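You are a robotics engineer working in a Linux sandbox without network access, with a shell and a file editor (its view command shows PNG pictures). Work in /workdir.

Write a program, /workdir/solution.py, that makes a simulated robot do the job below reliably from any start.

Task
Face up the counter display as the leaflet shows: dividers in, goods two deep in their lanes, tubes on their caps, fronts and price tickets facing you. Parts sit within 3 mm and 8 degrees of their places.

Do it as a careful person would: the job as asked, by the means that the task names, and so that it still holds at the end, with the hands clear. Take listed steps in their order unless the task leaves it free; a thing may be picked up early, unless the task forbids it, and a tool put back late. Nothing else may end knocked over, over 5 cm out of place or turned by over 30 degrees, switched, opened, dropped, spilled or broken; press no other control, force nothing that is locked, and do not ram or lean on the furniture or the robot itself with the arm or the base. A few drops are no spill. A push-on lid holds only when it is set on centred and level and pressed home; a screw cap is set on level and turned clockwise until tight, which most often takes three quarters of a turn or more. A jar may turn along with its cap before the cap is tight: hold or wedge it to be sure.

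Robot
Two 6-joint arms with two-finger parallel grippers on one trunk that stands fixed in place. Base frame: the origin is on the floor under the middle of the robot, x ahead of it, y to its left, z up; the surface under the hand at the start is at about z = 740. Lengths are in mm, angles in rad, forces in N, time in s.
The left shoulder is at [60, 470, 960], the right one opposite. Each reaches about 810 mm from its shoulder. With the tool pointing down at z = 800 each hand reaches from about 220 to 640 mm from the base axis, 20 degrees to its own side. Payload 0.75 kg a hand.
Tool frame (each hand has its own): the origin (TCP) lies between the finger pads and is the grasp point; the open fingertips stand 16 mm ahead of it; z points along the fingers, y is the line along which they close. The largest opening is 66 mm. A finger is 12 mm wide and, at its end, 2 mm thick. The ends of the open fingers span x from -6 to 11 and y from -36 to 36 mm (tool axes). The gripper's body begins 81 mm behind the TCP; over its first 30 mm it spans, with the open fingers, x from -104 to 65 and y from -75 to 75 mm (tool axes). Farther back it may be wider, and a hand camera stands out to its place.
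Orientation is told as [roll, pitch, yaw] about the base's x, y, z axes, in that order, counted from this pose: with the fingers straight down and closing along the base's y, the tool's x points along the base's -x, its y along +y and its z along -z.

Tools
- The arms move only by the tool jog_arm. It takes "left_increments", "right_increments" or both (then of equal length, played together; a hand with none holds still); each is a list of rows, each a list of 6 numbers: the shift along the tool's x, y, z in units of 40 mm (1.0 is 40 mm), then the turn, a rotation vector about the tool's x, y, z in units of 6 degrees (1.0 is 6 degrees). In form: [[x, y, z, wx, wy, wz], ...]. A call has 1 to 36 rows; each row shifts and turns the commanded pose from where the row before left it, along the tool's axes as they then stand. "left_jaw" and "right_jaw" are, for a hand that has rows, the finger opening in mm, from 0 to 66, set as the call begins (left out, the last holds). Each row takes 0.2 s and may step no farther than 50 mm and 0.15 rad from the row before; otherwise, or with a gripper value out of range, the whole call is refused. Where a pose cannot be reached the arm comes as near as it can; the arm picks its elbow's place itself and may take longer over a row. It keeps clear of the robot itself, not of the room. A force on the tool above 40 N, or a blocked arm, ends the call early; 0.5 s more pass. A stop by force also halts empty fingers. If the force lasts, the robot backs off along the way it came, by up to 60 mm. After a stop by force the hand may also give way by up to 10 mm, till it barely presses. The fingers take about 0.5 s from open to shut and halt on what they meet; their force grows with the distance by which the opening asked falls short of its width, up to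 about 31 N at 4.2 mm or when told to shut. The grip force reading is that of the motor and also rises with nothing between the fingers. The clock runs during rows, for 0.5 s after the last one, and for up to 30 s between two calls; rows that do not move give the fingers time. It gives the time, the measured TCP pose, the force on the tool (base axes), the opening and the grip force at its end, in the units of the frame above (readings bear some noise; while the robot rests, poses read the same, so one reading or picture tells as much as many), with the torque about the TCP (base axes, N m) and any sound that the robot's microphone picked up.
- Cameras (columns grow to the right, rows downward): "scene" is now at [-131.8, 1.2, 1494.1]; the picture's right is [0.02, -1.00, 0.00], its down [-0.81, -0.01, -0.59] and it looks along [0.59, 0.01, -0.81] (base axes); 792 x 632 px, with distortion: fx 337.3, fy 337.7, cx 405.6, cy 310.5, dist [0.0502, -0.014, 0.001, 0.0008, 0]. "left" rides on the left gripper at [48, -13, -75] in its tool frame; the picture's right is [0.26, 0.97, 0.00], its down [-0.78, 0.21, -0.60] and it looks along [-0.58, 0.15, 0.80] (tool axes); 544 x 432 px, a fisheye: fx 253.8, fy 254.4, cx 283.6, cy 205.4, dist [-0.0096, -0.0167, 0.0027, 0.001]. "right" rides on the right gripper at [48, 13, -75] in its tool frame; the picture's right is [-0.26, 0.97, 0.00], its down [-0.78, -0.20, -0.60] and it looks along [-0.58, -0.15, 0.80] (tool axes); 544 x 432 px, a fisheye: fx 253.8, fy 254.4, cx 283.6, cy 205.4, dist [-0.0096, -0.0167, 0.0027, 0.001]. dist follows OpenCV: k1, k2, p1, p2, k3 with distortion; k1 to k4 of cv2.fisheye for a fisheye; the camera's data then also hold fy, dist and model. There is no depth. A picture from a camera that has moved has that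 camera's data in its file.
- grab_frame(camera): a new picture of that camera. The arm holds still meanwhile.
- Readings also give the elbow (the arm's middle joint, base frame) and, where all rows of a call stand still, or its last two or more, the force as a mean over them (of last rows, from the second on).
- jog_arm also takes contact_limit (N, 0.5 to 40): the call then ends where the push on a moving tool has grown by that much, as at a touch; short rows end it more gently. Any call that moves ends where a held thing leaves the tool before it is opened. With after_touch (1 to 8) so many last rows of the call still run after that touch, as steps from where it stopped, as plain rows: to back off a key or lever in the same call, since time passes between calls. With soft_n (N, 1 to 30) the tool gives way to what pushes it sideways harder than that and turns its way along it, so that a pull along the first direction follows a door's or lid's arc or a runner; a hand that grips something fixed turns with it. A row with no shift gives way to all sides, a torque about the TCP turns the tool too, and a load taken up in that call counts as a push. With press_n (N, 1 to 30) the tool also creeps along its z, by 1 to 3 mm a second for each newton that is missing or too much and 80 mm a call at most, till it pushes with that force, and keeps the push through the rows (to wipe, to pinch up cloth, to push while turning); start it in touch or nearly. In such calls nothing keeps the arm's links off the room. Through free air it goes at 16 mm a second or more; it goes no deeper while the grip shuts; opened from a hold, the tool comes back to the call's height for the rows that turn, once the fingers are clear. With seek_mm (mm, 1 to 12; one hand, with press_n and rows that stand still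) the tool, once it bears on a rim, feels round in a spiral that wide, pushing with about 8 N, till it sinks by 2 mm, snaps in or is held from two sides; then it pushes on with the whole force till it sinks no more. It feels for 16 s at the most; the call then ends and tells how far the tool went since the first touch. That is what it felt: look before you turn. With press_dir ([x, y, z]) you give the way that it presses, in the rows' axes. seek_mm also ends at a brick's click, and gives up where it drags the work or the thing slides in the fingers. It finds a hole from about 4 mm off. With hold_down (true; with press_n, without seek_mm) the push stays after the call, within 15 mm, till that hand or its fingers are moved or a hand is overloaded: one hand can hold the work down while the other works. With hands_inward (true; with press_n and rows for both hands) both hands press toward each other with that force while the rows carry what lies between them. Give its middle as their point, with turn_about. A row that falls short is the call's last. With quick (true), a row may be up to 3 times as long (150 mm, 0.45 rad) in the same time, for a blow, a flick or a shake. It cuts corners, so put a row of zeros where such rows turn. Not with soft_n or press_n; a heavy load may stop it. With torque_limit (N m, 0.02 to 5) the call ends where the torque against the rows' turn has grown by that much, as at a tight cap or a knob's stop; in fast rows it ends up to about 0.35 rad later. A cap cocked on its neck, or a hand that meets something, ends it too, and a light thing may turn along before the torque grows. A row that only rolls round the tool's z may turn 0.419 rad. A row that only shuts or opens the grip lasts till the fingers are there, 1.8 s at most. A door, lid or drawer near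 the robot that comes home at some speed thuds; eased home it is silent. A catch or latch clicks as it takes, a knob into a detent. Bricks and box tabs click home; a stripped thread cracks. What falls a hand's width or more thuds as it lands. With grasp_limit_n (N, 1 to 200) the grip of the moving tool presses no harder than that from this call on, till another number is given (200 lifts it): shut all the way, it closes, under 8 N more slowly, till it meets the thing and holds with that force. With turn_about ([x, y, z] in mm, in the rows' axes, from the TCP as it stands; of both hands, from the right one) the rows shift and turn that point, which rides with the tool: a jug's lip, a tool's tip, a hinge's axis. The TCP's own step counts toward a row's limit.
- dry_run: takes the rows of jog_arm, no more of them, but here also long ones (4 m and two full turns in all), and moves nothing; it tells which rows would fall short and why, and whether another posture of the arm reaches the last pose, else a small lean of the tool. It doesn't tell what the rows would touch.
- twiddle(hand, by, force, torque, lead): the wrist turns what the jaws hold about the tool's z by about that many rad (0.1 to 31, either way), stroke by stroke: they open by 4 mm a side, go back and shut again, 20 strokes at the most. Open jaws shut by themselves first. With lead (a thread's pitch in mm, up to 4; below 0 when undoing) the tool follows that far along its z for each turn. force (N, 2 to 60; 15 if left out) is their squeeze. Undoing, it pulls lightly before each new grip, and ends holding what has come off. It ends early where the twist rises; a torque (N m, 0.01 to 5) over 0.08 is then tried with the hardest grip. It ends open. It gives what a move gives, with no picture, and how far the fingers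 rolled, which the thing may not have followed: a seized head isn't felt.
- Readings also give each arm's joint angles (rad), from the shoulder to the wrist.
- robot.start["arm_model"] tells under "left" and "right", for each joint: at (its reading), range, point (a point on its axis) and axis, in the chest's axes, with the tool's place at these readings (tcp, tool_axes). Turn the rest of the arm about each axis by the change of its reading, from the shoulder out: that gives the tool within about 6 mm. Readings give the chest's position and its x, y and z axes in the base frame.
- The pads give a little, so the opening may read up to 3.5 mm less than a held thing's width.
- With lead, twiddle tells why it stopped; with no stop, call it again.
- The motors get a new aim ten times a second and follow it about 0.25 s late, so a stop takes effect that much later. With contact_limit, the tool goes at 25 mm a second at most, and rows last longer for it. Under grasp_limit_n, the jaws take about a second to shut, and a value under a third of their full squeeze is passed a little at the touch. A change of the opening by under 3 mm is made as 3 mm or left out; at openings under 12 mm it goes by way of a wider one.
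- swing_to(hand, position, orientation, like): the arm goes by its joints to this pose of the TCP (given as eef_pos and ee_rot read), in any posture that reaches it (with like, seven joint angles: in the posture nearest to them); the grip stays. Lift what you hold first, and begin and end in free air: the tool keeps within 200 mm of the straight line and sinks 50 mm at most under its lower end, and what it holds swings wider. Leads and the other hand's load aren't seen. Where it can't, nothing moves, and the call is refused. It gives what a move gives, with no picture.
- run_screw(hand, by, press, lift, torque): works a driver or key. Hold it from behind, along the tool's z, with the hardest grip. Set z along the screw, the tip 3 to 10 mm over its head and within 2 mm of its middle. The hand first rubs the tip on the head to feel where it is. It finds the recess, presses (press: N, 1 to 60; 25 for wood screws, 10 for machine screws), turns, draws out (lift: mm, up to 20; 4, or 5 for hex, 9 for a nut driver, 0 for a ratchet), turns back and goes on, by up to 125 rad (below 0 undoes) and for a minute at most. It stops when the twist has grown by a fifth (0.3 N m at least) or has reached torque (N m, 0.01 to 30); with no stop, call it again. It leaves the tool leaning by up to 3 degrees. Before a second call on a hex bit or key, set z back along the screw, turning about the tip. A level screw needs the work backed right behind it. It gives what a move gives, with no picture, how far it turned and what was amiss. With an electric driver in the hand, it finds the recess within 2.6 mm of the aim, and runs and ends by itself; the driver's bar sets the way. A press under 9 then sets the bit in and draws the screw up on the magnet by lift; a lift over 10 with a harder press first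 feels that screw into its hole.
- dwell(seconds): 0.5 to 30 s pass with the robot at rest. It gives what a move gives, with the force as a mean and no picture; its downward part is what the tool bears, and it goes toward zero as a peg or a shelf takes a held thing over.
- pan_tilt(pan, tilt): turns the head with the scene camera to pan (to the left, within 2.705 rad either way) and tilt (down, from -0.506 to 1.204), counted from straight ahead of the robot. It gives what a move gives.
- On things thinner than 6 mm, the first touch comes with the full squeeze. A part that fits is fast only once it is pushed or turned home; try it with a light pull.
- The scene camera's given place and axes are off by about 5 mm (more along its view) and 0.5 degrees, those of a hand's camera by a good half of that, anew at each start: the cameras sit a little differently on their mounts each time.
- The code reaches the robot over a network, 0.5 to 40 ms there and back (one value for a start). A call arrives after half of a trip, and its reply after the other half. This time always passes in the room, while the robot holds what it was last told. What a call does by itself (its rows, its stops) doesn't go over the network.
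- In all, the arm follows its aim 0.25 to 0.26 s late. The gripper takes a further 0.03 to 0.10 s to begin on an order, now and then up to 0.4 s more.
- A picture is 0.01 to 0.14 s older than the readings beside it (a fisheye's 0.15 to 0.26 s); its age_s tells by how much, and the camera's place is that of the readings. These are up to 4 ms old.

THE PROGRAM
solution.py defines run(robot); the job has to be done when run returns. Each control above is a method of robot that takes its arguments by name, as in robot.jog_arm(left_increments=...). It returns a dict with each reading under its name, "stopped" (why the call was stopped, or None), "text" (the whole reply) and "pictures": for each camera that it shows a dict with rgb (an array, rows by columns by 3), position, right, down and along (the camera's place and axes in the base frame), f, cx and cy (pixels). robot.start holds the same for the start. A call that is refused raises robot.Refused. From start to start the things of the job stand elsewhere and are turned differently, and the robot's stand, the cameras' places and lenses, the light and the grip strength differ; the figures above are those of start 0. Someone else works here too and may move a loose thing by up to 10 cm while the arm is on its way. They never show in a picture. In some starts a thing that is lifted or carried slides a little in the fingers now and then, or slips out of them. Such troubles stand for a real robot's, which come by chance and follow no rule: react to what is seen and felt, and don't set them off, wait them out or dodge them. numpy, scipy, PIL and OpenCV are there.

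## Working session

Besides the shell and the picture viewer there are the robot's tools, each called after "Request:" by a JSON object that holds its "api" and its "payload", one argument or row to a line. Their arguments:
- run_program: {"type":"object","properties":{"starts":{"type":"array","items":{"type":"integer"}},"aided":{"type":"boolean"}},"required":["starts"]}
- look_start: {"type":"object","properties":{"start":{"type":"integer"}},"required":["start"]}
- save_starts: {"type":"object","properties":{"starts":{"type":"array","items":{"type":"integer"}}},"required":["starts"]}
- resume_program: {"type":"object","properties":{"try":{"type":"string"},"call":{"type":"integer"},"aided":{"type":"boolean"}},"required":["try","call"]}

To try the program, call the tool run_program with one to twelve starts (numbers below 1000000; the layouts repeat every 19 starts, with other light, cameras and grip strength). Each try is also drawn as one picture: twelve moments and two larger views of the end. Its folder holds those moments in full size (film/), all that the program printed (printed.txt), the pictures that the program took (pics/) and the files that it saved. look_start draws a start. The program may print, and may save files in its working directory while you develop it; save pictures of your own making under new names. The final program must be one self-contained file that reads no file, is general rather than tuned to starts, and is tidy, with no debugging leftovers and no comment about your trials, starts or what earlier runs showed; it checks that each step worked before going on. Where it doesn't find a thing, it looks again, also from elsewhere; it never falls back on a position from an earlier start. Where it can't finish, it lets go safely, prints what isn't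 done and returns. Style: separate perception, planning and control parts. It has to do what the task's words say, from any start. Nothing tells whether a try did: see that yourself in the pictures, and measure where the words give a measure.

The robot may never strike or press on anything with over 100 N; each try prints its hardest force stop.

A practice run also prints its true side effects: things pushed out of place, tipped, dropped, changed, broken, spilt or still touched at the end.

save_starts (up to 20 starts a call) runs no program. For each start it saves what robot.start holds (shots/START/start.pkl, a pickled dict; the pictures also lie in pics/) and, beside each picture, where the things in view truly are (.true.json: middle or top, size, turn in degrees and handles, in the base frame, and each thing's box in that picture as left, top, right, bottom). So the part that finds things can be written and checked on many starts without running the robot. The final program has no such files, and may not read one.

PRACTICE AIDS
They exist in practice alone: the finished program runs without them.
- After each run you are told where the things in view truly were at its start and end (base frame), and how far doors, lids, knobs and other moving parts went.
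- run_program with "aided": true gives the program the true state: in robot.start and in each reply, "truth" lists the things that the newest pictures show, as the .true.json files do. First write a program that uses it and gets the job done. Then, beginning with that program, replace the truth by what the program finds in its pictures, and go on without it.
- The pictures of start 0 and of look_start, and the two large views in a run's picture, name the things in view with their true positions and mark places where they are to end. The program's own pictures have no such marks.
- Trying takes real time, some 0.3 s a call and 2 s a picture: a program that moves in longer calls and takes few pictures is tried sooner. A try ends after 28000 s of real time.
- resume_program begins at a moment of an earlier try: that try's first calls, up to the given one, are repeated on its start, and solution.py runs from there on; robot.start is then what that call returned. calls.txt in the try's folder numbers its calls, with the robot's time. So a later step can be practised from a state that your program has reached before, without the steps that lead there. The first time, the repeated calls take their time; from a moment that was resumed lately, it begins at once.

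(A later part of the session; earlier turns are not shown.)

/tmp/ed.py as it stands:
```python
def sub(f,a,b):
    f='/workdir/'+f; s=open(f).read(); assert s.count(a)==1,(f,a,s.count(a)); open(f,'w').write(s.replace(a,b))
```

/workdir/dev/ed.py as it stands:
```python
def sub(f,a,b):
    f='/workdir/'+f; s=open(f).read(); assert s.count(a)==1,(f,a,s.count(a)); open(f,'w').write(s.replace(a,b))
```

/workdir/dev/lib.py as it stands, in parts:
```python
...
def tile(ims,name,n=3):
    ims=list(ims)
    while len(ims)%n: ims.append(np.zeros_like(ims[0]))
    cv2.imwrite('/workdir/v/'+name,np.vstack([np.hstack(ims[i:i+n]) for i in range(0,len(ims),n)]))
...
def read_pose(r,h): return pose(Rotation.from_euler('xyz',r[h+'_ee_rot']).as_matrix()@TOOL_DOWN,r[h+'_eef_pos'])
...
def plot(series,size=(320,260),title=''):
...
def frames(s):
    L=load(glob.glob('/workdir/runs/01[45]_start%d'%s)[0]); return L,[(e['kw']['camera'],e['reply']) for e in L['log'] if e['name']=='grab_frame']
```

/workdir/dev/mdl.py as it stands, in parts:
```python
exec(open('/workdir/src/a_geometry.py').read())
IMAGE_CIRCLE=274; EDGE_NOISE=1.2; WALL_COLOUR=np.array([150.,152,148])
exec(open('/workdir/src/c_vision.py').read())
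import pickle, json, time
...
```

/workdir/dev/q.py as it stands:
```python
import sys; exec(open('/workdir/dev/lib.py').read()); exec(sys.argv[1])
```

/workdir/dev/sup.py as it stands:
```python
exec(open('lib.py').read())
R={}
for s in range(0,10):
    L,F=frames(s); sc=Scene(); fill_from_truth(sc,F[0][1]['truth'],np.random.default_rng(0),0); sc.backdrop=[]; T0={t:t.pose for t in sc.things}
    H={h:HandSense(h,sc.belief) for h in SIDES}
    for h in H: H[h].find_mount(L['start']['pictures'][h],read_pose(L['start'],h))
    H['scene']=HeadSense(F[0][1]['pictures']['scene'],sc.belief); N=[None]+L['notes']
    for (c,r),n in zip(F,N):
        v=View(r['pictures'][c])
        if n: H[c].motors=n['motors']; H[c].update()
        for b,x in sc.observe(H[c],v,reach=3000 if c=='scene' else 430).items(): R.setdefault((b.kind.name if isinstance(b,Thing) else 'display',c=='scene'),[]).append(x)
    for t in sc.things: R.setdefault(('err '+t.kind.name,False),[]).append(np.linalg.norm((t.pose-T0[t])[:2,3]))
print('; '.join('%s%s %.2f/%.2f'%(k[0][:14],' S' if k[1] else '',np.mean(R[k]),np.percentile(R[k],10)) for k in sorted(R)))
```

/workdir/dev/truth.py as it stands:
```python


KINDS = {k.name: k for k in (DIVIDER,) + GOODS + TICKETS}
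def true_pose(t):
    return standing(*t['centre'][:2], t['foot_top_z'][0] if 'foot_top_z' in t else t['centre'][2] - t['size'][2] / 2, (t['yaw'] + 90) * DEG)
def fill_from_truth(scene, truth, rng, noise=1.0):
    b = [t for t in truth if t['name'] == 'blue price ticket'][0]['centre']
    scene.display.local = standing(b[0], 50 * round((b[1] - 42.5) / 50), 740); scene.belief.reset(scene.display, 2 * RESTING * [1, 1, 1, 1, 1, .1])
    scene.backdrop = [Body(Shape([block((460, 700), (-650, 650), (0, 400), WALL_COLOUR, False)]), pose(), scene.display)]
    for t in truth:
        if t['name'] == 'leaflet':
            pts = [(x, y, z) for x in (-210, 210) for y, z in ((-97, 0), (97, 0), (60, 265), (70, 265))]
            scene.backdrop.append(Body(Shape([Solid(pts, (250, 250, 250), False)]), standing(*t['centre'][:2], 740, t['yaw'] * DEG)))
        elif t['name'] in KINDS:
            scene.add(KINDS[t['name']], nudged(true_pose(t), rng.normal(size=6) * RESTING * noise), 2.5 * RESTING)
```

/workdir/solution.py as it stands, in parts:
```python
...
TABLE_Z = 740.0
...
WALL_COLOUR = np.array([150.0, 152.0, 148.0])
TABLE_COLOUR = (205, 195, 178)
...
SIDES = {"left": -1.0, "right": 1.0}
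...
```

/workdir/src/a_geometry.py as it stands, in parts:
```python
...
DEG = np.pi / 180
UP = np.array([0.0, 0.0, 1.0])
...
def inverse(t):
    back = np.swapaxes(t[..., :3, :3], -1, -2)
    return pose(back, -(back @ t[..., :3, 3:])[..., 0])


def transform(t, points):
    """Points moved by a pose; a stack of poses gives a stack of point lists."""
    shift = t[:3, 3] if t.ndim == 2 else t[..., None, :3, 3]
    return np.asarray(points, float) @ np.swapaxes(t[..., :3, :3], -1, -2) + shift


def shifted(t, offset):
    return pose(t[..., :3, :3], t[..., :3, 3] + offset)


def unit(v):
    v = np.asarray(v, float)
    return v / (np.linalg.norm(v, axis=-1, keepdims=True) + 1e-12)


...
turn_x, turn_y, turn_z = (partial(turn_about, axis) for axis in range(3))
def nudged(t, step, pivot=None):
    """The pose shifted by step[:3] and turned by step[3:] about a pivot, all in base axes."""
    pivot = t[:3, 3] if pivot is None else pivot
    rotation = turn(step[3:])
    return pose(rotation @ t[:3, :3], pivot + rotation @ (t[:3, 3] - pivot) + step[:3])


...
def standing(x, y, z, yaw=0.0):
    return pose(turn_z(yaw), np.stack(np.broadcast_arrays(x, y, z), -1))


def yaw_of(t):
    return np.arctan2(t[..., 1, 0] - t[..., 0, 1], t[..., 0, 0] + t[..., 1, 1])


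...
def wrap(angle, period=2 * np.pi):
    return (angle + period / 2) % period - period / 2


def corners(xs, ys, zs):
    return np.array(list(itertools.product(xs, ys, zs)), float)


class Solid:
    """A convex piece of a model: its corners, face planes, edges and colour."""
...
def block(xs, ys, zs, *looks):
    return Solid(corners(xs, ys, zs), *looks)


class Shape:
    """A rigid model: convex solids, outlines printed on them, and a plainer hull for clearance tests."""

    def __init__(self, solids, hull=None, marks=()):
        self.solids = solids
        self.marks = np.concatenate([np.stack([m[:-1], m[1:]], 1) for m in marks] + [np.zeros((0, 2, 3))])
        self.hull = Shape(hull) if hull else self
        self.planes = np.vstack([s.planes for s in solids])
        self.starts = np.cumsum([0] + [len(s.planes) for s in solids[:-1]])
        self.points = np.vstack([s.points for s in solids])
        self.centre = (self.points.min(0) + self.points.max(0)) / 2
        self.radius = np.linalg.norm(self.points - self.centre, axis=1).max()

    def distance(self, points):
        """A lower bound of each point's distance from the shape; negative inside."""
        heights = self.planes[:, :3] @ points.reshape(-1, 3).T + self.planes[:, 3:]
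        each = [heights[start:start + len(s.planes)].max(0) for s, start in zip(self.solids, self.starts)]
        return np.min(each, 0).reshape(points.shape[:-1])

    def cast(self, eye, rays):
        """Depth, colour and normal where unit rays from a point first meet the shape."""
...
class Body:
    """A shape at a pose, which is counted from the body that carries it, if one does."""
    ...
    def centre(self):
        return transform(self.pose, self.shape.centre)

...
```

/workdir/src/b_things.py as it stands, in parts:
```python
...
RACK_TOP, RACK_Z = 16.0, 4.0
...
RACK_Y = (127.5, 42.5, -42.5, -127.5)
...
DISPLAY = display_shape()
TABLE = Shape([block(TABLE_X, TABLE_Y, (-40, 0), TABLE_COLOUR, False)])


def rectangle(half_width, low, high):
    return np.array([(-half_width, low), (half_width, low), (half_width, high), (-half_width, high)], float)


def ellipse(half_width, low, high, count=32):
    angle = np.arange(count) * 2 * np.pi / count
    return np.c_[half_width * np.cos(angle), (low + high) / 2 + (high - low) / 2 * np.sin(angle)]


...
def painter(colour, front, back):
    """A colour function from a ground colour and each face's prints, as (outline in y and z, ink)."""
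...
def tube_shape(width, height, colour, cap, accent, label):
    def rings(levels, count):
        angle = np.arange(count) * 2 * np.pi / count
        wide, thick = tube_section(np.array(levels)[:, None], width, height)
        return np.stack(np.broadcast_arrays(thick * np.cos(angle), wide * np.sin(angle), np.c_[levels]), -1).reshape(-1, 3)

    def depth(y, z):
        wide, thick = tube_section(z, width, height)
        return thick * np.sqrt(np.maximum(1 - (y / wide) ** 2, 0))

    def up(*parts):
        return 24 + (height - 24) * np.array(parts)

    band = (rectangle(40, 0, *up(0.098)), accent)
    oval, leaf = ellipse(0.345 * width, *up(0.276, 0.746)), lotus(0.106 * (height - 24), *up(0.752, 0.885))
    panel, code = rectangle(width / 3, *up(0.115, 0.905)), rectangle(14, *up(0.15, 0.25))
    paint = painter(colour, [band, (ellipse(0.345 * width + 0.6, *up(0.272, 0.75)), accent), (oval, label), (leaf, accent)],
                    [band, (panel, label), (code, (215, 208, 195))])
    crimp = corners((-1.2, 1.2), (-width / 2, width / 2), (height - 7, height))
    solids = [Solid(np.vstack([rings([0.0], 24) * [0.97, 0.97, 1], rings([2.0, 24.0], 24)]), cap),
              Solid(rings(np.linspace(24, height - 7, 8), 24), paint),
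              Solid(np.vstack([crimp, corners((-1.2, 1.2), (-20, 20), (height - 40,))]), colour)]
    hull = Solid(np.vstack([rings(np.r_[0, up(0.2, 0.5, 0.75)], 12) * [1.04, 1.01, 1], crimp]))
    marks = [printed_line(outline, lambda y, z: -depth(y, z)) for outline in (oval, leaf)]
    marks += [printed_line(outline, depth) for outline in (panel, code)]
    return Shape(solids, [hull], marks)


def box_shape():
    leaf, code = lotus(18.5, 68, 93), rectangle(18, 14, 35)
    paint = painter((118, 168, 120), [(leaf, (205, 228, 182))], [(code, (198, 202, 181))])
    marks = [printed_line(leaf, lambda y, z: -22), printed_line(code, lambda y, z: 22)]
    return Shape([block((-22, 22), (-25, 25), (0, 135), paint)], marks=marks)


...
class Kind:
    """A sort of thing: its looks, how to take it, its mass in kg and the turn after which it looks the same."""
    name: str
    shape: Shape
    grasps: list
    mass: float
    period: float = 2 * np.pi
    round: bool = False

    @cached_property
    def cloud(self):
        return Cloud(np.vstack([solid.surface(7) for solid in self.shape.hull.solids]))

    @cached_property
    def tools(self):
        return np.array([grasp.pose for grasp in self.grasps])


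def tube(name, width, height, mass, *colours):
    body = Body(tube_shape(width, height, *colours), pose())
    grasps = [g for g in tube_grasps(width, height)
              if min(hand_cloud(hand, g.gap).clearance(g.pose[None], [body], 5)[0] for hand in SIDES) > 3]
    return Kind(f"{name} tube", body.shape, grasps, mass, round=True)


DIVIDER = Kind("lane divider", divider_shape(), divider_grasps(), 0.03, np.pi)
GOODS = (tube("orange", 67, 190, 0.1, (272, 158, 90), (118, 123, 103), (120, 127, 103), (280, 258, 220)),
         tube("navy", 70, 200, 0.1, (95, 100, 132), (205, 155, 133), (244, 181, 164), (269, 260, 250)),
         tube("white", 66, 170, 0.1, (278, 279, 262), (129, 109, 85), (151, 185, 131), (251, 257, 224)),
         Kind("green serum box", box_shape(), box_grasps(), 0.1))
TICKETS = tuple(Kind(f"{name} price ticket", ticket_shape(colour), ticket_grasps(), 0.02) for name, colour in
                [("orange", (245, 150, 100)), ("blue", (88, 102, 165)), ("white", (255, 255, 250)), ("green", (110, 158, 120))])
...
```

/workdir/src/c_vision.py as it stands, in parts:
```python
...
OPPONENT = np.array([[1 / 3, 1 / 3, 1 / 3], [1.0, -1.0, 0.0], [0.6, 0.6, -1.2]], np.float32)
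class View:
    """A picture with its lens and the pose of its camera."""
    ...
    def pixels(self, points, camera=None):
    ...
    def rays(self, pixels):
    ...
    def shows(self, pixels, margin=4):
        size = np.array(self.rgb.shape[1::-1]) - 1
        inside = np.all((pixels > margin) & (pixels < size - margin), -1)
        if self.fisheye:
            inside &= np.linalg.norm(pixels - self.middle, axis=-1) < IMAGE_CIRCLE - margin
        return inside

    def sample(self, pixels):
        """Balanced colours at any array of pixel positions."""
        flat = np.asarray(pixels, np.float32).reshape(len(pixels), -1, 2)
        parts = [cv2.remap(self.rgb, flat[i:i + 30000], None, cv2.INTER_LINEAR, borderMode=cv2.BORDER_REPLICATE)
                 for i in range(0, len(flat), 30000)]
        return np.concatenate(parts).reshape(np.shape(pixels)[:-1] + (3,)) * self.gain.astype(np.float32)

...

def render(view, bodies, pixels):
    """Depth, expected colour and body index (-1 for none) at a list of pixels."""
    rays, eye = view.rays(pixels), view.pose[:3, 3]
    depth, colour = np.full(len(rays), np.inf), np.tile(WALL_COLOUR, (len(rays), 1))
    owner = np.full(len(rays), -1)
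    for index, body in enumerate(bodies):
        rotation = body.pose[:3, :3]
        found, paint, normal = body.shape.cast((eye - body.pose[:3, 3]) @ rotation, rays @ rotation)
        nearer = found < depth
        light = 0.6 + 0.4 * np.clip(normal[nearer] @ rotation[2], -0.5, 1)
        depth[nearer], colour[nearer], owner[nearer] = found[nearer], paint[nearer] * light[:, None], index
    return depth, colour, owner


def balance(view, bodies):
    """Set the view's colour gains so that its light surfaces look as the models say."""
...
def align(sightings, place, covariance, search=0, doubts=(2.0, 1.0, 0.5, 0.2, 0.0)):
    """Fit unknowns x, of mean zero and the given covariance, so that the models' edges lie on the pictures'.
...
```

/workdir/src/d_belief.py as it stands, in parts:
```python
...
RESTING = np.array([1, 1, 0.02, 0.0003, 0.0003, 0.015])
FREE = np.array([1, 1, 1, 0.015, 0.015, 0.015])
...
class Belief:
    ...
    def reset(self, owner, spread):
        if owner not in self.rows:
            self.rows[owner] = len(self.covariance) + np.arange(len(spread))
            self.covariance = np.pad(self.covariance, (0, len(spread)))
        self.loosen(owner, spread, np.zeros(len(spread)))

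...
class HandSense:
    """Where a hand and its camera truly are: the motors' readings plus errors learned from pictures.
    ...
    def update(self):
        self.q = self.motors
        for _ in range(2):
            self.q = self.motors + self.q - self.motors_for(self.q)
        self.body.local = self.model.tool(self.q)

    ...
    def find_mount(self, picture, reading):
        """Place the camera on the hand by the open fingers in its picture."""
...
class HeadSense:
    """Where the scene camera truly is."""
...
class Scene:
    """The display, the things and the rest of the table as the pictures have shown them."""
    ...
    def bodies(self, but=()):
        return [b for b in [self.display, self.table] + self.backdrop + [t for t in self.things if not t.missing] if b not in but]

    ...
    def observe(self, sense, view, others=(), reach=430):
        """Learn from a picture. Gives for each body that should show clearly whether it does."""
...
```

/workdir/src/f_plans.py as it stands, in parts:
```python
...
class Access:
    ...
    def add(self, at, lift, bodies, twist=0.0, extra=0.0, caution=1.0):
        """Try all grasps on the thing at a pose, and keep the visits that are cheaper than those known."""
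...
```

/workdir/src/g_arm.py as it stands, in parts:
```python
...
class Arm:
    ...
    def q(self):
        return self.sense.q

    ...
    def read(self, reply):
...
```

```bash
cd /workdir && python - <<'EOF'
exec(open('/workdir/dev/ed.py').read())
sub('src/a_geometry.py','''    def distance(self, points):
        """A lower''','''    @cached_property
    def swatches(self):
        """Points strewn evenly over the outside in no order, their normals and colours, and the whole area."""
        rng, count = np.random.default_rng(0), 3000
        faces = [(solid, solid.points[corner], plane[:3]) for solid in self.solids
                 for hull in [ConvexHull(solid.points)] for corner, plane in zip(hull.simplices, hull.equations)]
        areas = np.array([np.linalg.norm(np.cross(b - a, c - a)) / 2 for _, (a, b, c), _ in faces])
        found = []
        for index in rng.choice(len(faces), count, p=areas / areas.sum()):
            solid, triangle, normal = faces[index]
            point = rng.dirichlet(np.ones(3)) @ triangle
            found.append([point, normal, solid.colour(point[None])[0] if callable(solid.colour) else solid.colour])
        found = np.array(found, np.float32)
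        found = found[self.distance(found[:, 0] + 0.3 * found[:, 1]) > 0]
        return found[:, 0], found[:, 1], found[:, 2], areas.sum() * len(found) / count

    def distance(self, points):
        """A lower''')
sub('src/c_vision.py','''        light = 0.6 + 0.4 * np.clip(normal[nearer] @ rotation[2], -0.5, 1)
        depth[nearer], colour[nearer], owner[nearer] = found[nearer], paint[nearer] * light[:, None], index
''','''        depth[nearer], colour[nearer], owner[nearer] = found[nearer], lit(paint[nearer], normal[nearer] @ rotation[2]), index
''')
sub('src/c_vision.py','''def render(view''','''def lit(paint, upward):
    """A paint's colour on faces whose normals point so far upward."""
    return paint * (0.6 + 0.4 * np.clip(upward, -0.5, 1))[..., None]


def render(view''')
sub('src/b_things.py','''def rectangle(''','''CARTONS = Shape([block((462, 620), (side * 255, side * 610), (0, 290), (235, 185, 135), False) for side in (-1, 1)])
LEAFLET = Shape([Solid([(x + dx, y, z) for x, z in ((-94, 0), (52, 265)) for dx in (0, 2) for y in (-210, 210)], (300, 300, 297))],
                [Solid([(x, y, z) for x, z in ((-98, 0), (98, 0), (45, 268), (60, 268)) for y in (-213, 213)])])


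def rectangle(''')
sub('src/b_things.py','''TABLE_COLOUR, False)])

''','''TABLE_COLOUR, False)])''')
EOF
cat > src/c_watch.py <<'EOF'


# ======================================================================
# Perception: searching a picture by colour
# ======================================================================

SURPRISE, MOTLEY = 9.0, 3.5
YAWS = np.arange(24) * 15 * DEG


def tints(colours):
    """Brightness and a hue vector, such that shade changes mostly the first."""
    opponent = (colours @ OPPONENT.T).astype(np.float32)
    return np.concatenate([np.log(opponent[..., :1] + 30), opponent[..., 1:] / (opponent[..., :1] + 50)], -1)


def mismatch(seen, expected):
    """How unlike two tints are, in squared tolerances; a hue may be much paler or deeper than expected."""
    strength = np.hypot(expected[..., 1], expected[..., 2]) + 1e-6
    off = seen - expected
    along = (off[..., 1] * expected[..., 1] + off[..., 2] * expected[..., 2]) / strength
    across = (off[..., 1] * expected[..., 2] - off[..., 2] * expected[..., 1]) / strength
    return (off[..., 0] / 0.2) ** 2 + (along / (0.025 + 0.3 * strength)) ** 2 + (across / (0.022 + 0.08 * strength)) ** 2


@dataclass
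class Sighting:
    """The best pose of a shape at each trial yaw, and how much of the picture each would explain."""
    poses: np.ndarray
    gains: np.ndarray
    quality: float
    share: float

    @property
    def pose(self):
        return self.poses[np.argmax(self.gains)]


class Search:
    """A picture read against the bodies that are known, to find what else it shows."""

    def __init__(self, view):
        self.view, self.layers = view, {}
        self.seen = tints(view.rgb * view.gain)
        self.grid = view.grid(2) - 0.5
        self.rays = view.rays(self.grid.reshape(-1, 2))
        self.inside = view.shows(view.grid(1), 2)
        self.depth = self.surprise = None

    def layer(self, body):
        key = body, body.pose.tobytes()
        if key not in self.layers:
            eye, rotation = self.view.pose[:3, 3], body.pose[:3, :3]
            depth, paint, normal = body.shape.cast((eye - body.pose[:3, 3]) @ rotation, self.rays @ rotation)
            hit = np.flatnonzero(np.isfinite(depth))
            self.layers[key] = hit, depth[hit], lit(paint[hit], normal[hit] @ rotation[2])
        return self.layers[key]

    def against(self, bodies):
        """Note how far away these bodies are at each pixel, and how badly they explain its colour."""
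        count = len(self.rays)
        depth, colour, most = np.full(count, 1e4), np.tile(WALL_COLOUR, (count, 1)), np.full(count, MOTLEY)
        for body in bodies:
            hit, far, paint = self.layer(body)
            nearer = far < depth[hit]
            hit = hit[nearer]
            depth[hit], colour[hit], most[hit] = far[nearer], paint[nearer], MOTLEY if body.shape.motley else SURPRISE

        def image(values, method):
            small = values.reshape(*self.grid.shape[:2], -1).astype(np.float32)
            return cv2.resize(small, self.inside.shape[::-1], interpolation=method)
        self.depth = image(depth, cv2.INTER_NEAREST) * self.inside
        self.surprise = np.minimum(mismatch(self.seen, tints(image(colour, cv2.INTER_LINEAR))), image(most, cv2.INTER_NEAREST))
        return self

    def lookup(self, points):
        """The pixels of points, and whether they are in plain view."""
        column, row = np.moveaxis(np.clip(np.rint(self.view.pixels(points)), 0, np.array(self.inside.shape[::-1]) - 1).astype(int), -1, 0)
        return (row, column), self.depth[row, column] > np.linalg.norm(points - self.view.pose[:3, 3], axis=-1) - 12

    def score(self, shape, poses, count):
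        """For each pose: how much better the picture is explained with the shape there, and its area in view, and in all."""
        points, normals, paint, area = shape.swatches
        points, normals = transform(poses, points[:count]), normals[:count] @ np.swapaxes(poses[..., :3, :3], -1, -2)
        weight = np.maximum(np.sum(normals * unit(self.view.pose[:3, 3] - points), -1), 0) * area / points.shape[-2]
        at, shown = self.lookup(points)
        gain = self.surprise[at] - np.minimum(mismatch(self.seen[at], tints(lit(paint[:count], normals[..., 2]))), SURPRISE)
        return np.sum(weight * shown * gain, -1), np.sum(weight * shown, -1), np.sum(weight, -1)

    def locate(self, shape, spots, yaws, step, rest=np.eye(4)):
        """Where a shape fits best, given spots on a grid of that step; rest is how it lies or stands on a spot."""
        turned = pose(turn_z(yaws)) @ rest
        for trials, count, keep in ((turned[::max(len(yaws) // 8, 1)], 80, 25), (turned, 200, 1)):
            gains = np.array([self.score(shape, shifted(trial, spots), count)[0] for trial in trials])
            spots = spots[np.argsort(-gains.max(0))[:keep]] if keep > 1 else spots[gains.argmax(1)]
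        poses = shifted(turned, spots)
        for size in (0.6 * step, 0.3 * step, 0.15 * step):
            poses = shifted(poses[:, None], corners((-size, 0, size), (-size, 0, size), (0,)))
            poses = poses[np.arange(len(poses)), self.score(shape, poses, 700)[0].argmax(1)]
        gains, shown, whole = self.score(shape, poses, 2500)
        best = np.argmax(gains)
        return Sighting(poses, gains, gains[best] / max(shown[best], 1), shown[best] / whole[best])
EOF
python - <<'EOF'
exec(open('/workdir/dev/ed.py').read())
sub('src/a_geometry.py','''    def __init__(self, solids, hull=None, marks=()):
        self.solids = solids
''','''    def __init__(self, solids, hull=None, marks=(), motley=False):
        self.solids, self.motley = solids, motley
''')
sub('src/a_geometry.py','''and a plainer hull for clearance tests."""
''','''and a plainer hull for clearance tests.

    A motley shape bears prints that the model leaves out.
    """
''')
sub('src/b_things.py','for side in (-1, 1)])\nLEAF','for side in (-1, 1)], motley=True)\nLEAF')
sub('src/b_things.py','for y in (-213, 213)])])','for y in (-213, 213)])], motley=True)')
EOF
cat > dev/s1.py <<'EOF'
exec(open('lib.py').read()); import sys
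def grid(xs,ys,step): return corners(np.arange(*xs,step),np.arange(*ys,step),(TABLE_Z,))
ims=[]
for s in map(int,sys.argv[1:]):
    L,F=frames(s); tr=F[0][1]['truth']; v=View(F[0][1]['pictures']['scene']); sc=Scene(); h=HeadSense(F[0][1]['pictures']['scene'],sc.belief); t0=time.time()
    sc.display.local=standing(390,0,740); balance(v,[sc.table]); S=Search(v).against([Body(Shape([block((200,1000),(-1000,1000),(700,740),TABLE_COLOUR)]),pose())])
    r=S.locate(DISPLAY,grid((260,520),(-450,450),20),np.linspace(-.3,.3,7),20); b=[t for t in tr if t['name']=='blue price ticket'][0]['centre']
    sc.display.local=r.pose; sc.belief.reset(sc.display,10*RESTING*[1,1,1,1,1,.3]); sup=sc.observe(h,v,reach=3000)
    print(s,'display',r.pose[:2,3]-[b[0],b[1]-42.5],'q %.1f'%r.quality,'->',sc.display.pose[:2,3]-[b[0],b[1]-42.5],yaw_of(sc.display.pose)/DEG,list(sup.values()),'%.1fs'%(time.time()-t0))
    sc.backdrop=[Body(CARTONS,pose(),sc.display)]; S=Search(v).against(sc.bodies()); x0,y0=sc.display.pose[:2,3]
    r=S.locate(LEAFLET,grid((x0+360,x0+540),(y0-250,y0+250),20),np.linspace(-.45,.45,15),20); sc.backdrop.append(Body(LEAFLET,r.pose))
    lf=[t for c,q in F for t in q['truth'] if t['name']=='leaflet']; print('  leaflet q %.1f'%r.quality, r.pose[:2,3]-[x0,y0], round(yaw_of(r.pose)/DEG), lf and (r.pose[:2,3]-lf[0]['centre'][:2],yaw_of(r.pose)/DEG-lf[0]['yaw']-90),'%.1fs'%(time.time()-t0))
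    for k,y in zip((TICKETS[2],TICKETS[1],TICKETS[3],TICKETS[0]),RACK_Y): sc.add(k,sc.display.pose@standing(0,y,RACK_Z),FREE)
    for k in (GOODS[0],GOODS[1],GOODS[3],DIVIDER,GOODS[2]):
        out=''
        for n in range(4 if k is DIVIDER else 3):
            S.against(sc.bodies()); sp=grid((x0-120,x0+400),(y0-640,y0+640),10); at,shown=S.lookup(sp[:,None]+np.c_[[.15,.5,.7,.85]]*UP*2*k.shape.centre[2]); sp=sp[(S.surprise[at]*shown).max(1)>3]
            sp=sp[sc.display.shape.hull.distance(transform(inverse(sc.display.pose),sp+10*UP))>3]
            r=S.locate(k.shape,sp,YAWS[YAWS<k.period-.01],10); t=min([t for t in tr if t['name']==k.name],key=lambda t:np.linalg.norm(r.pose[:2,3]-t['centre'][:2])); e=np.linalg.norm(r.pose[:2,3]-t['centre'][:2])
            far=np.abs(wrap(YAWS[:len(r.gains)]-yaw_of(r.pose),k.period))>.7
            out+=' | q%4.1f sh%.1f e%3.0f y%4.0f m%.2f'%(r.quality,r.share,e,wrap(yaw_of(r.pose)-(t['yaw']+90)*DEG,k.period)/DEG,1-r.gains[far].max()/r.gains.max())
            if n<(3 if k is DIVIDER else 2): sc.add(k,r.pose,5*RESTING)
        print('  %-12s'%k.name[:12],out)
    print('  %.1fs'%(time.time()-t0)); S.against(sc.bodies()); ims.append(cv2.cvtColor((S.surprise[80:400,76:716]*28).astype(np.uint8),cv2.COLOR_GRAY2BGR))
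tile(ims,'a.png',2)
EOF
cd dev; OMP_NUM_THREADS=1 python s1.py 0 1 4 5
```

```text
0 display [0.  0.5] q 4.8 -> [4.2  0.61] -0.00417677701755821 [np.float64(0.9056791750089388)] 0.3s
  leaflet q 1.1 [415.  64.] -15 (array([37.2 ,  5.11]), np.float64(-26.73320044622117)) 0.6s
  orange tube   | q 4.5 sh1.0 e  5 y   6 m0.32 | q 5.0 sh1.0 e  3 y   2 m0.25 | q-0.1 sh1.0 e211 y-163 m-0.43
  navy tube     | q 3.7 sh1.0 e  5 y   2 m0.27 | q 4.7 sh1.0 e  6 y  -1 m0.14 | q-3.1 sh0.1 e 40 y-118 m-0.33
  green serum   | q 4.7 sh0.8 e  9 y  -7 m0.06 | q 3.2 sh0.4 e  9 y 153 m0.03 | q-3.2 sh0.1 e 43 y 138 m-0.98
  lane divider  | q 4.8 sh1.0 e  7 y   8 m0.42 | q 5.3 sh1.0 e  6 y   0 m0.24 | q 3.6 sh1.0 e  5 y   6 m1.02 | q 0.1 sh1.0 e202 y -54 m2.81
  white tube    | q 4.0 sh1.0 e  3 y   8 m0.08 | q 3.7 sh1.0 e  5 y   1 m0.03 | q-0.2 sh1.0 e  3 y   8 m-0.31
  7.6s
1 display [ 9.  -4.5] q 5.1 -> [ 6.51 -4.44] -0.10081793253133556 [np.float64(0.8444910908270056)] 0.3s
  leaflet q 0.3 [520.  21.] -26 [] 0.5s
  orange tube   | q 2.8 sh1.0 e  8 y  -7 m0.48 | q 2.3 sh0.8 e 13 y   1 m0.58 | q 1.4 sh1.0 e257 y-112 m0.15
  navy tube     | q 4.0 sh1.0 e 13 y  -6 m0.24 | q 1.8 sh1.0 e 10 y  10 m0.71 | q 0.2 sh1.0 e 10 y  -5 m1.29
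  green serum   | q 6.0 sh1.0 e 10 y   3 m0.15 | q 3.9 sh1.0 e  9 y   4 m0.15 | q-1.0 sh1.0 e  7 y-131 m-0.01
  lane divider  | q 3.8 sh1.0 e  8 y   4 m0.23 | q 3.4 sh1.0 e  5 y   5 m0.40 | q 1.8 sh0.9 e 12 y   6 m0.54 | q 0.6 sh0.9 e 85 y  81 m0.98
  white tube    | q 4.3 sh1.0 e  7 y   1 m0.08 | q 1.9 sh1.0 e 10 y-170 m0.13 | q 0.6 sh0.1 e461 y -14 m0.27
  7.0s
4 display [8.  4.5] q 5.0 -> [-1.72  1.35] 0.1050459909869175 [np.float64(0.8727980372318676)] 0.3s
  leaflet q 0.8 [421.  21.] -11 [] 0.5s
  orange tube   | q 4.1 sh1.0 e  2 y   7 m0.36 | q 4.2 sh1.0 e  2 y  -2 m0.41 | q 0.4 sh1.0 e173 y -32 m0.06
  navy tube     | q 3.9 sh1.0 e  4 y  -1 m0.47 | q 2.0 sh0.8 e  4 y   9 m0.51 | q-3.3 sh0.2 e 73 y  84 m-0.06
  green serum   | q 5.7 sh1.0 e  6 y-178 m0.01 | q 4.4 sh1.0 e  1 y   0 m0.02 | q-1.3 sh1.0 e 12 y 150 m-0.10
  lane divider  | q 3.6 sh1.0 e  4 y   3 m0.24 | q 2.6 sh1.0 e  2 y   3 m0.15 | q 3.2 sh0.8 e  4 y -11 m0.27 | q-5.9 sh0.0 e443 y -42 m-45.79
  white tube    | q 2.7 sh1.0 e  3 y  -3 m0.19 | q 0.2 sh0.5 e  1 y   7 m2.32 | q-0.1 sh1.0 e  4 y  -3 m-0.75
  7.6s
5 display [18.  11.5] q 5.1 -> [12.59 10.31] 0.0008691188664125062 [np.float64(0.8929585237113197)] 0.3s
  leaflet q 0.8 [400.  21.] 15 (array([-20.41,   1.81]), np.float64(13.733200446221176)) 0.5s
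  orange tube   | q 4.6 sh1.0 e 13 y  -6 m0.31 | q 3.2 sh0.6 e 16 y  -3 m0.27 | q 0.2 sh1.0 e230 y  -6 m0.63
  navy tube     | q 2.4 sh1.0 e 15 y  11 m0.05 | q 4.4 sh1.0 e 16 y   1 m0.37 | q 0.3 sh0.9 e 18 y  -4 m1.48
  green serum   | q 5.3 sh1.0 e 17 y   1 m0.02 | q 5.7 sh1.0 e 16 y  -6 m0.02 | q-5.5 sh0.2 e289 y-149 m-0.00
  lane divider  | q 4.5 sh1.0 e 16 y   6 m0.67 | q 4.1 sh1.0 e 16 y   1 m1.02 | q 3.8 sh1.0 e 17 y   3 m1.08 | q 0.0 sh0.0 e458 y -29 mnan
  white tube    | q 3.3 sh1.0 e 16 y   3 m0.08 | q 3.4 sh1.0 e 16 y  -2 m0.02 | q-0.1 sh1.0 e 16 y  -2 m-3.29
  7.3s/workdir/dev/s1.py:21: RuntimeWarning: invalid value encountered in scalar divide
  out+=' | q%4.1f sh%.1f e%3.0f y%4.0f m%.2f'%(r.quality,r.share,e,wrap(yaw_of(r.pose)-(t['yaw']+90)*DEG,k.period)/DEG,1-r.gains[far].max()/r.gains.max())
```

```bash
cd /workdir && python - <<'EOF'
exec(open('/workdir/dev/ed.py').read())
sub('src/c_watch.py','normals[..., 2]))), SURPRISE)','normals[..., 2]))), most_surprise(shape))')
sub('src/c_watch.py','MOTLEY if body.shape.motley else SURPRISE','most_surprise(body.shape)')
sub('src/c_watch.py','''@dataclass
class Sighting''','''def most_surprise(shape):
    return MOTLEY if shape.motley else SURPRISE


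@dataclass
class Sighting''')
sub('dev/s1.py',"    lf=[t for","""    lb=sc.backdrop[-1]; p0=lb.pose
    def place(x): lb.local=nudged(p0,x)
    ft=align([(v,[lb],sc.bodies())],place,np.diag((12*RESTING*[1,1,1,1,1,.3])**2)); print('  fit',ft.x[[0,1,5]]*[1,1,57],ft.support[lb]); r.poses[:]=lb.pose
    lf=[t for""")
EOF
cd dev; OMP_NUM_THREADS=1 python s1.py 0 1 2 3 4 5 6 7 8 9 2>/dev/null| grep -v "orange\|navy\|green\|lane\|display" | grep -v "s$" ; OMP_NUM_THREADS=1 python s1.py 0 1 4 5 2>/dev/null | grep leaflet
```

```text
  fit [-19.67   3.93   0.63] 1.0
  white tube    | q 4.0 sh1.0 e  3 y   8 m0.08 | q 3.7 sh1.0 e  5 y   1 m0.03 | q-0.2 sh1.0 e  3 y   8 m-0.10
  fit [-26.31  -3.85  -8.34] 0.9665040574439447
  white tube    | q 4.3 sh1.0 e  7 y   1 m0.08 | q 1.9 sh1.0 e 10 y-170 m0.13 | q-2.5 sh0.1 e457 y -59 m-0.32
  fit [-10.12  23.87   2.62] 0.9773900755625207
  white tube    | q 3.6 sh1.0 e  7 y   6 m0.05 | q 3.1 sh0.6 e  3 y 173 m0.07 | q-0.2 sh1.0 e  6 y  -9 m-0.57
  fit [ 5.35 -3.9   0.45] 0.9512421955242711
  white tube    | q 2.5 sh0.9 e 10 y-172 m0.02 | q 2.9 sh1.0 e 11 y 175 m0.01 | q 0.9 sh1.0 e592 y  53 m0.37
  fit [7.95 6.64 3.82] 1.0
  white tube    | q 2.7 sh1.0 e  3 y  -3 m0.19 | q 0.2 sh0.5 e  1 y   7 m2.32 | q-0.1 sh1.0 e  4 y  -3 m-0.75
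  fit [16.31  4.54 -2.85] 0.9537037037037037
  white tube    | q 3.3 sh1.0 e 16 y   3 m0.08 | q 3.4 sh1.0 e 16 y  -2 m0.02 | q-0.1 sh1.0 e 16 y  -2 m-3.29
  fit [ 4.82  2.16 -0.68] 0.9989414998059294
  white tube    | q 3.1 sh1.0 e  4 y  11 m0.14 | q 3.4 sh0.9 e  9 y  -5 m0.06 | q-4.4 sh0.1 e185 y-140 m-0.14
  fit [ 5.41  0.14 -0.53] 0.9467622218062411
  white tube    | q 4.5 sh1.0 e  1 y  -1 m0.07 | q 2.2 sh1.0 e  2 y   4 m0.14 | q-2.8 sh0.1 e317 y  19 m-0.30
  fit [ 5.79 -1.06 -1.94] 0.9228322676725231
  white tube    | q 2.7 sh1.0 e  3 y  -5 m0.17 | q 2.6 sh1.0 e  8 y -10 m0.08 | q 0.1 sh1.0 e  4 y  -5 m3.21
  fit [ 7.63 -0.4  -4.5 ] 0.9781460963008978
  white tube    | q 2.4 sh1.0 e  6 y 177 m0.01 | q 2.0 sh1.0 e  4 y  -6 m0.21 | q-3.8 sh0.1 e201 y  12 m-0.19
  leaflet q 2.6 [383.33  58.93] 12 (array([5.53, 0.04]), np.float64(-0.3126842136550181)) 0.6s
  leaflet q 2.1 [482.69   3.15] 3 [] 0.5s
  leaflet q 2.6 [447.95  19.64] -7 [] 0.5s
  leaflet q 2.5 [437.31  29.54] 1 (array([16.9 , 10.36]), np.float64(-0.18646476850874194)) 0.5s
```

```bash
cd /workdir/dev && cat > s2.py <<'EOF'
exec(open('lib.py').read())
R={}; ims={}
for s in range(0,10):
    L,F=frames(s); sc=Scene(); fill_from_truth(sc,F[0][1]['truth'],np.random.default_rng(0),0); sc.backdrop=[]
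    H={h:HandSense(h,sc.belief) for h in SIDES}
    for h in H: H[h].find_mount(L['start']['pictures'][h],read_pose(L['start'],h))
    H['scene']=HeadSense(F[0][1]['pictures']['scene'],sc.belief); N=[None]+L['notes']
    for (c,r),n in zip(F,N):
        v=View(r['pictures'][c])
        if n: H[c].motors=n['motors']; H[c].update()
        seen=sc.observe(H[c],v,reach=3000 if c=='scene' else 430); S=Search(v)
        for t in sc.things:
            if t.kind in GOODS and seen.get(t,0)>.4:
                g,sh,wh=S.against(sc.bodies(but=[t])+[H[c].body]).score(t.shape,t.pose@standing(0,0,0,np.arange(4)*np.pi/2),2500)
                e=transform(inverse(t.pose),v.pose[:3,3])-t.shape.centre; d=np.linalg.norm(e)
                if sh[0]/wh[0]>.3: R.setdefault(t.kind.name,[]).append((c=='scene',d,e[0]/d,sh[0]/wh[0],g[0]/sh[0],(g[0]-g[2])/1000,(g[0]-max(g[1],g[3]))/1000,seen[t]))
pickle.dump(R,open('s2.pkl','wb')); P=[]
for k in R:
    a=np.array(R[k],float); print(k,len(a),'quality pct',np.percentile(a[:,4],[0,5,25,50]),'quarter min',np.sort(a[:,6])[:4])
    im=plot([(a[m,2],a[m,5]) for m in (a[:,0]==0,a[:,0]==1)][:1],(480,330),k); P.append(im)
    for lo,hi in ((-1,-.6),(-.6,-.3),(-.3,.3),(.3,.6),(.6,1)):
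        for sc_ in (0,1):
            m=(a[:,2]>lo)&(a[:,2]<=hi)&(a[:,0]==sc_)
            if m.any(): print('   ',lo,hi,'S' if sc_ else 'H',np.round(np.sort(a[m,5]),1)[:14])
EOF
OMP_NUM_THREADS=1 python s2.py
```

```text
orange tube 67 quality pct [1.22 2.27 3.32 4.42] quarter min [2.94 4.55 5.56 6.59]
    -1 -0.6 H [ 7.7 11.3]
    -1 -0.6 S [11.5 13.  13.4 13.7 16.3]
    -0.6 -0.3 H [ 2.7  4.3  5.5  6.7  8.9 10.3]
    -0.6 -0.3 S [ 2.   5.1  8.7 10.  13.1]
    -0.3 0.3 H [0.2 0.6 0.7 0.8 1.  1.5 1.7 2.1 2.7 3.  3.1 3.6 3.8 3.8]
    -0.3 0.3 S [2.5 3.  6.6 8.3 8.8]
    0.3 0.6 H [ 3.3  3.7  4.2  7.8  9.8 10.8 11.7 12.9]
    0.6 1 H [ 5.6  6.2  6.4  7.4 15.9]
    0.6 1 S [11.1 12.3 14.5 16.1 17. ]
navy tube 84 quality pct [-0.23  0.53  2.76  3.64] quarter min [3.57 3.64 3.82 4.07]
    -1 -0.6 H [4.1 6.2]
    -1 -0.6 S [ 7.2  8.9  8.9  9.8 10.2 10.5 12. ]
    -0.6 -0.3 H [1.1 3.9 4.  5.7 5.7 6.  6.6 6.7 8.2 8.5 9.  9.4]
    -0.6 -0.3 S [6.2 7.7]
    -0.3 0.3 H [0.3 0.8 1.  1.3 1.4 1.5 1.8 1.8 2.  2.3 2.3 2.4 2.5 2.5]
    -0.3 0.3 S [3.5 3.6 7.3]
    0.3 0.6 H [ 7.9  8.3  8.5  8.8 11.4 11.4 13.  13.7 15.8]
    0.3 0.6 S [ 2.6  3.4  5.3  7.4  9.3 11.8]
    0.6 1 H [11.  12.3 13.  21.2]
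    0.6 1 S [10.  20.4]
white tube 76 quality pct [0.24 1.76 2.48 2.99] quarter min [-1.73  0.58  0.77  1.21]
    -1 -0.6 H [2.1 3.6]
    -1 -0.6 S [3.7 3.9 4.2]
    -0.6 -0.3 H [0.3 0.4 0.7 0.8 1.1 1.2 1.5 1.6 1.8 2.2 2.3 2.7 3.8]
    -0.6 -0.3 S [1.4]
    -0.3 0.3 H [-0.8 -0.7  0.1  0.1  0.3  0.3  0.5  0.5  0.6  0.7  0.7  0.8  0.8  0.9]
    -0.3 0.3 S [-0.6  0.2  0.7  0.8  0.9  1.   1.6  2.4]
    0.3 0.6 H [-0.7  0.   1.   1.1  1.4  1.4  1.6  1.8  2.   2.5  3.2  4.4]
    0.3 0.6 S [-0.5  0.2  0.4  0.5  1.5  1.6  2.3]
    0.6 1 H [0.7 1.1 1.3 1.9]
    0.6 1 S [-0.8]
green serum box 67 quality pct [0.3  2.26 3.83 4.64] quarter min [-0.51  0.39  0.77  0.98]
    -1 -0.6 H [3.8 6.2]
    -1 -0.6 S [0.3 3.  3.3 4.3 4.8 5.2]
    -0.6 -0.3 H [-0.2 -0.1 -0.1  0.4  1.6]
    -0.6 -0.3 S [1.7 2.4 2.8 4. ]
    -0.3 0.3 H [-1.5 -1.1 -0.6 -0.4 -0.4 -0.3 -0.3 -0.2 -0.1 -0.1 -0.1 -0.1 -0.1 -0.1]
    -0.3 0.3 S [-1.1  0.9  1.3]
    0.3 0.6 H [-0.3  0.4  1.4  1.8  3.1  3.3  5.8  6.9]
    0.3 0.6 S [0.7 3.8 4.3 5.9]
    0.6 1 H [4.8 7.1]
    0.6 1 S [8.3]
```

```bash
cd /workdir/dev && cat > s3.py <<'EOF'
exec(open('lib.py').read())
A={}
ys,zs=np.meshgrid(np.arange(-36,36,.5),np.arange(200,0,-.5))
for s in range(0,10):
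    L,F=frames(s); sc=Scene(); fill_from_truth(sc,F[0][1]['truth'],np.random.default_rng(0),0); sc.backdrop=[]
    H={h:HandSense(h,sc.belief) for h in SIDES}
    for h in H: H[h].find_mount(L['start']['pictures'][h],read_pose(L['start'],h))
    H['scene']=HeadSense(F[0][1]['pictures']['scene'],sc.belief); N=[None]+L['notes']
    for (c,r),n in zip(F,N):
        v=View(r['pictures'][c])
        if n: H[c].motors=n['motors']; H[c].update()
        seen=sc.observe(H[c],v,reach=3000 if c=='scene' else 430)
        if c=='scene': continue
        S=Search(v)
        for t in sc.things:
            if t.kind in GOODS and seen.get(t,0)>.6:
                S.against(sc.bodies(but=[t])+[H[c].body])
                for f,(ax,sg) in enumerate([(0,-1),(0,1),(1,1),(1,-1)]):
                    key=(t.kind.name,f)
                    if key not in A:
                        o=np.zeros(3); o[ax]=sg*1e5; o[2]=100; P=np.zeros(ys.shape+(3,)); P[...,1-ax]=ys*sg*(1 if ax==0 else -1); P[...,2]=zs; o=o*.02+[0,0,98]; rays=unit(P.reshape(-1,3)-o); d,col,nor=t.shape.cast(o,rays); ok=np.isfinite(d)
                        A[key]=dict(ok=ok,p=o+rays[ok]*d[ok,None],n=nor[ok],col=col[ok],sum=0,w=1e-9)
                    a=A[key]; W=transform(t.pose,a['p']); e=v.pose[:3,3]-W; fc=np.sum(unit(e)*(a['n']@t.pose[:3,:3].T),1); w=S.lookup(W)[1]*np.maximum(fc-.25,0)**2*(300/np.linalg.norm(e,axis=1))**2
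                    a['sum']=a['sum']+w[:,None]*v.sample(v.pixels(W))/(.6+.4*np.clip(a['n'][:,2:],-.5,1)); a['w']=a['w']+w
rows=[[],[]]
for k in sorted(A):
    if k[1]>1 and 'box' not in k[0]: continue
    a=A[k]
    for r,val in zip(rows,(a['sum']/a['w'][:,None],a['col'])):
        im=np.zeros((ys.size,3)); im[a['ok']]=val; r.append(np.clip(im.reshape(*ys.shape,3)[:,:,::-1]*.85,0,255).astype(np.uint8))
cv2.imwrite('/workdir/v/a.png',np.vstack([np.hstack(r) for r in rows])); pickle.dump(A,open('s3.pkl','wb'))
EOF
OMP_NUM_THREADS=1 python s3.py
```

```text
(no output)
```

View /workdir/v/a.png

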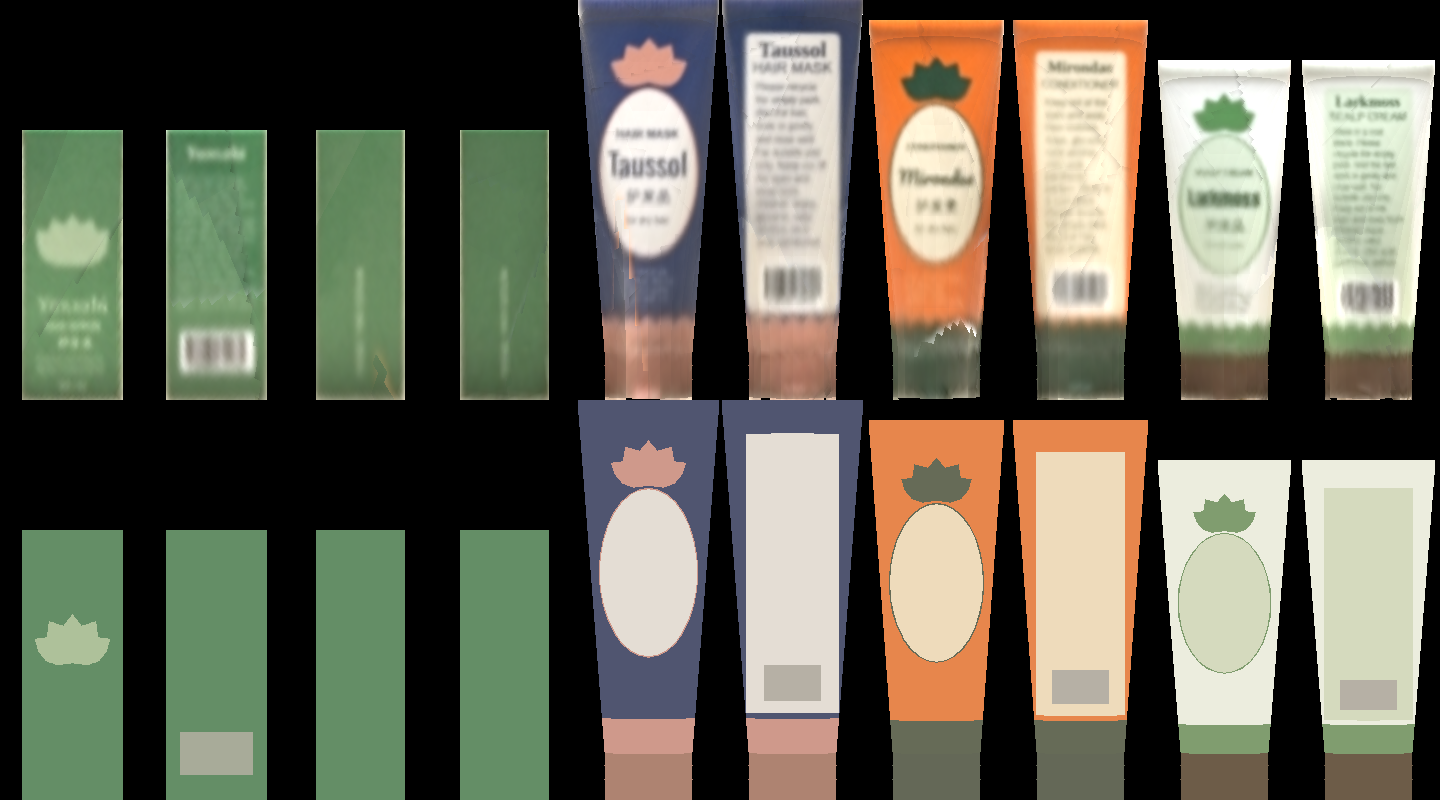

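```bash
cd /workdir/dev && OMP_NUM_THREADS=1 python q.py "
A=pickle.load(open('s3.pkl','rb'))
for k in sorted(A):
    if k[1]>1: continue
    a=A[k]; v=a['sum']/a['w'][:,None]
    print(k,[(tuple(c.astype(int).tolist()),np.median(v[(a['col']==c).all(1)],0).round().astype(int).tolist()) for c in np.unique(a['col'],axis=0)])
"
```

```text
('green serum box', 0) [((118, 168, 120), [128, 171, 119]), ((205, 228, 182), [214, 237, 189])]
('green serum box', 1) [((118, 168, 120), [130, 172, 126]), ((198, 202, 181), [207, 208, 191])]
('navy tube', 0) [((95, 100, 132), [91, 96, 126]), ((205, 155, 133), [179, 130, 109]), ((244, 181, 164), [216, 169, 159]), ((269, 260, 250), [280, 270, 261])]
('navy tube', 1) [((95, 100, 132), [90, 97, 124]), ((205, 155, 133), [193, 137, 114]), ((215, 208, 195), [199, 194, 185]), ((244, 181, 164), [222, 162, 139]), ((269, 260, 250), [255, 247, 235])]
('orange tube', 0) [((118, 123, 103), [103, 111, 89]), ((120, 127, 103), [127, 122, 91]), ((272, 158, 90), [276, 146, 75]), ((280, 258, 220), [284, 266, 232])]
('orange tube', 1) [((118, 123, 103), [96, 107, 85]), ((120, 127, 103), [112, 116, 91]), ((215, 208, 195), [228, 221, 210]), ((272, 158, 90), [278, 149, 77]), ((280, 258, 220), [290, 269, 232])]
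('white tube', 0) [((129, 109, 85), [119, 95, 73]), ((151, 185, 131), [142, 179, 119]), ((251, 257, 224), [249, 264, 232]), ((278, 279, 262), [281, 279, 264])]
('white tube', 1) [((129, 109, 85), [125, 101, 79]), ((151, 185, 131), [149, 175, 122]), ((215, 208, 195), [201, 198, 189]), ((251, 257, 224), [250, 265, 233]), ((278, 279, 262), [290, 290, 274])]
```

```bash
cd /workdir && python - <<'EOF'
exec(open('/workdir/dev/ed.py').read()); f='src/b_things.py'
sub(f,"painter((118, 168, 120), [(leaf, (205, 228, 182))], [(code, (198, 202, 181))])","painter((122, 169, 120), [(leaf, (210, 233, 186))], [(code, (203, 205, 186))])")
sub(f,"(272, 158, 90), (118, 123, 103), (120, 127, 103), (280, 258, 220)","(276, 150, 78), (105, 115, 93), (105, 125, 98), (284, 264, 228)")
sub(f,"(95, 100, 132), (205, 155, 133), (244, 181, 164), (269, 260, 250)","(88, 95, 130), (195, 143, 120), (235, 175, 155), (269, 260, 250)")
sub(f,"(278, 279, 262), (129, 109, 85), (151, 185, 131), (251, 257, 224)","(282, 282, 266), (123, 100, 78), (140, 180, 120), (246, 262, 229)")
sub(f,'''    paint = painter(colour, [band, (ellipse(0.345 * width + 0.6, *up(0.272, 0.75)), accent), (oval, label), (leaf, accent)],
                    [band, (panel, label), (code, (215, 208, 195))])
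''','''    rim, name, text = ellipse(0.345 * width + 0.6, *up(0.272, 0.75)), rectangle(18, *up(0.49, 0.56)), rectangle(17, *up(0.29, 0.88))
    paint = painter(colour, [band, (rim, accent), (oval, label), (name, 0.72 * np.array(label)), (leaf, accent)],
                    [band, (panel, label), (text, 0.92 * np.array(label)), (code, (205, 200, 190))])
''')
EOF
cd dev; OMP_NUM_THREADS=1 python s2.py | tail -24;  OMP_NUM_THREADS=1 python sup.py
```

```text
    0.6 1 H [11.1 13.3 14.2 21.5]
    0.6 1 S [10.4 20.6]
white tube 76 quality pct [-0.52  1.02  2.17  3.36] quarter min [-0.66 -0.13  0.43  1.79]
    -1 -0.6 H [3.8 4.6]
    -1 -0.6 S [4.4 4.8 5.3]
    -0.6 -0.3 H [1.  1.2 1.5 1.6 1.9 2.1 2.6 2.7 3.6 3.7 3.7 4.1 5.4]
    -0.6 -0.3 S [1.5]
    -0.3 0.3 H [-0.2  0.1  0.3  0.4  0.5  0.6  0.7  0.9  1.   1.   1.2  1.2  1.2  1.3]
    -0.3 0.3 S [0.6 1.4 1.6 1.8 2.1 2.7 2.8 3. ]
    0.3 0.6 H [-1.2  0.   1.7  1.8  2.8  2.8  2.8  3.   3.2  3.2  3.3  4.4]
    0.3 0.6 S [0.8 1.7 3.1 3.2 3.4 3.5 3.5]
    0.6 1 H [2.6 2.7 4.1 5.3]
    0.6 1 S [2.3]
green serum box 67 quality pct [0.2  1.67 3.5  4.59] quarter min [-0.45  0.44  0.94  1.03]
    -1 -0.6 H [3.6 6.9]
    -1 -0.6 S [0.5 3.  3.1 4.4 4.8 5.2]
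    -0.6 -0.3 H [-0.5  0.   0.3  0.9  1.6]
    -0.6 -0.3 S [1.6 2.3 3.  4.2]
    -0.3 0.3 H [-1.8 -1.1 -0.7 -0.4 -0.3 -0.3 -0.2 -0.2 -0.2 -0.2 -0.2 -0.1 -0.1 -0.1]
    -0.3 0.3 S [-1.   0.5  1.7]
    0.3 0.6 H [-0.3  0.5  1.8  2.   3.6  3.8  5.3  6.4]
    0.3 0.6 S [1.  3.8 4.2 5.9]
    0.6 1 H [5.  6.4]
    0.6 1 S [8.2]
blue price tic 0.92/0.80; blue price tic S 0.93/0.84; display 0.85/0.78; display S 0.92/0.91; err blue price 0.50/0.32; err green pric 0.48/0.18; err green seru 0.71/0.29; err lane divid 0.52/0.23; err navy tube 1.02/0.27; err orange pri 0.48/0.31; err orange tub 0.96/0.35; err white pric 0.44/0.29; err white tube 1.13/0.52; green price ti 0.91/0.74; green price ti S 0.93/0.83; green serum bo 0.79/0.52; green serum bo S 0.96/0.90; lane divider 0.76/0.60; lane divider S 0.79/0.64; navy tube 0.74/0.62; navy tube S 0.90/0.80; orange price t 0.92/0.82; orange price t S 0.87/0.82; orange tube 0.76/0.62; orange tube S 0.92/0.83; white price ti 0.91/0.82; white price ti S 0.69/0.58; white tube 0.69/0.49; white tube S 0.83/0.77
```

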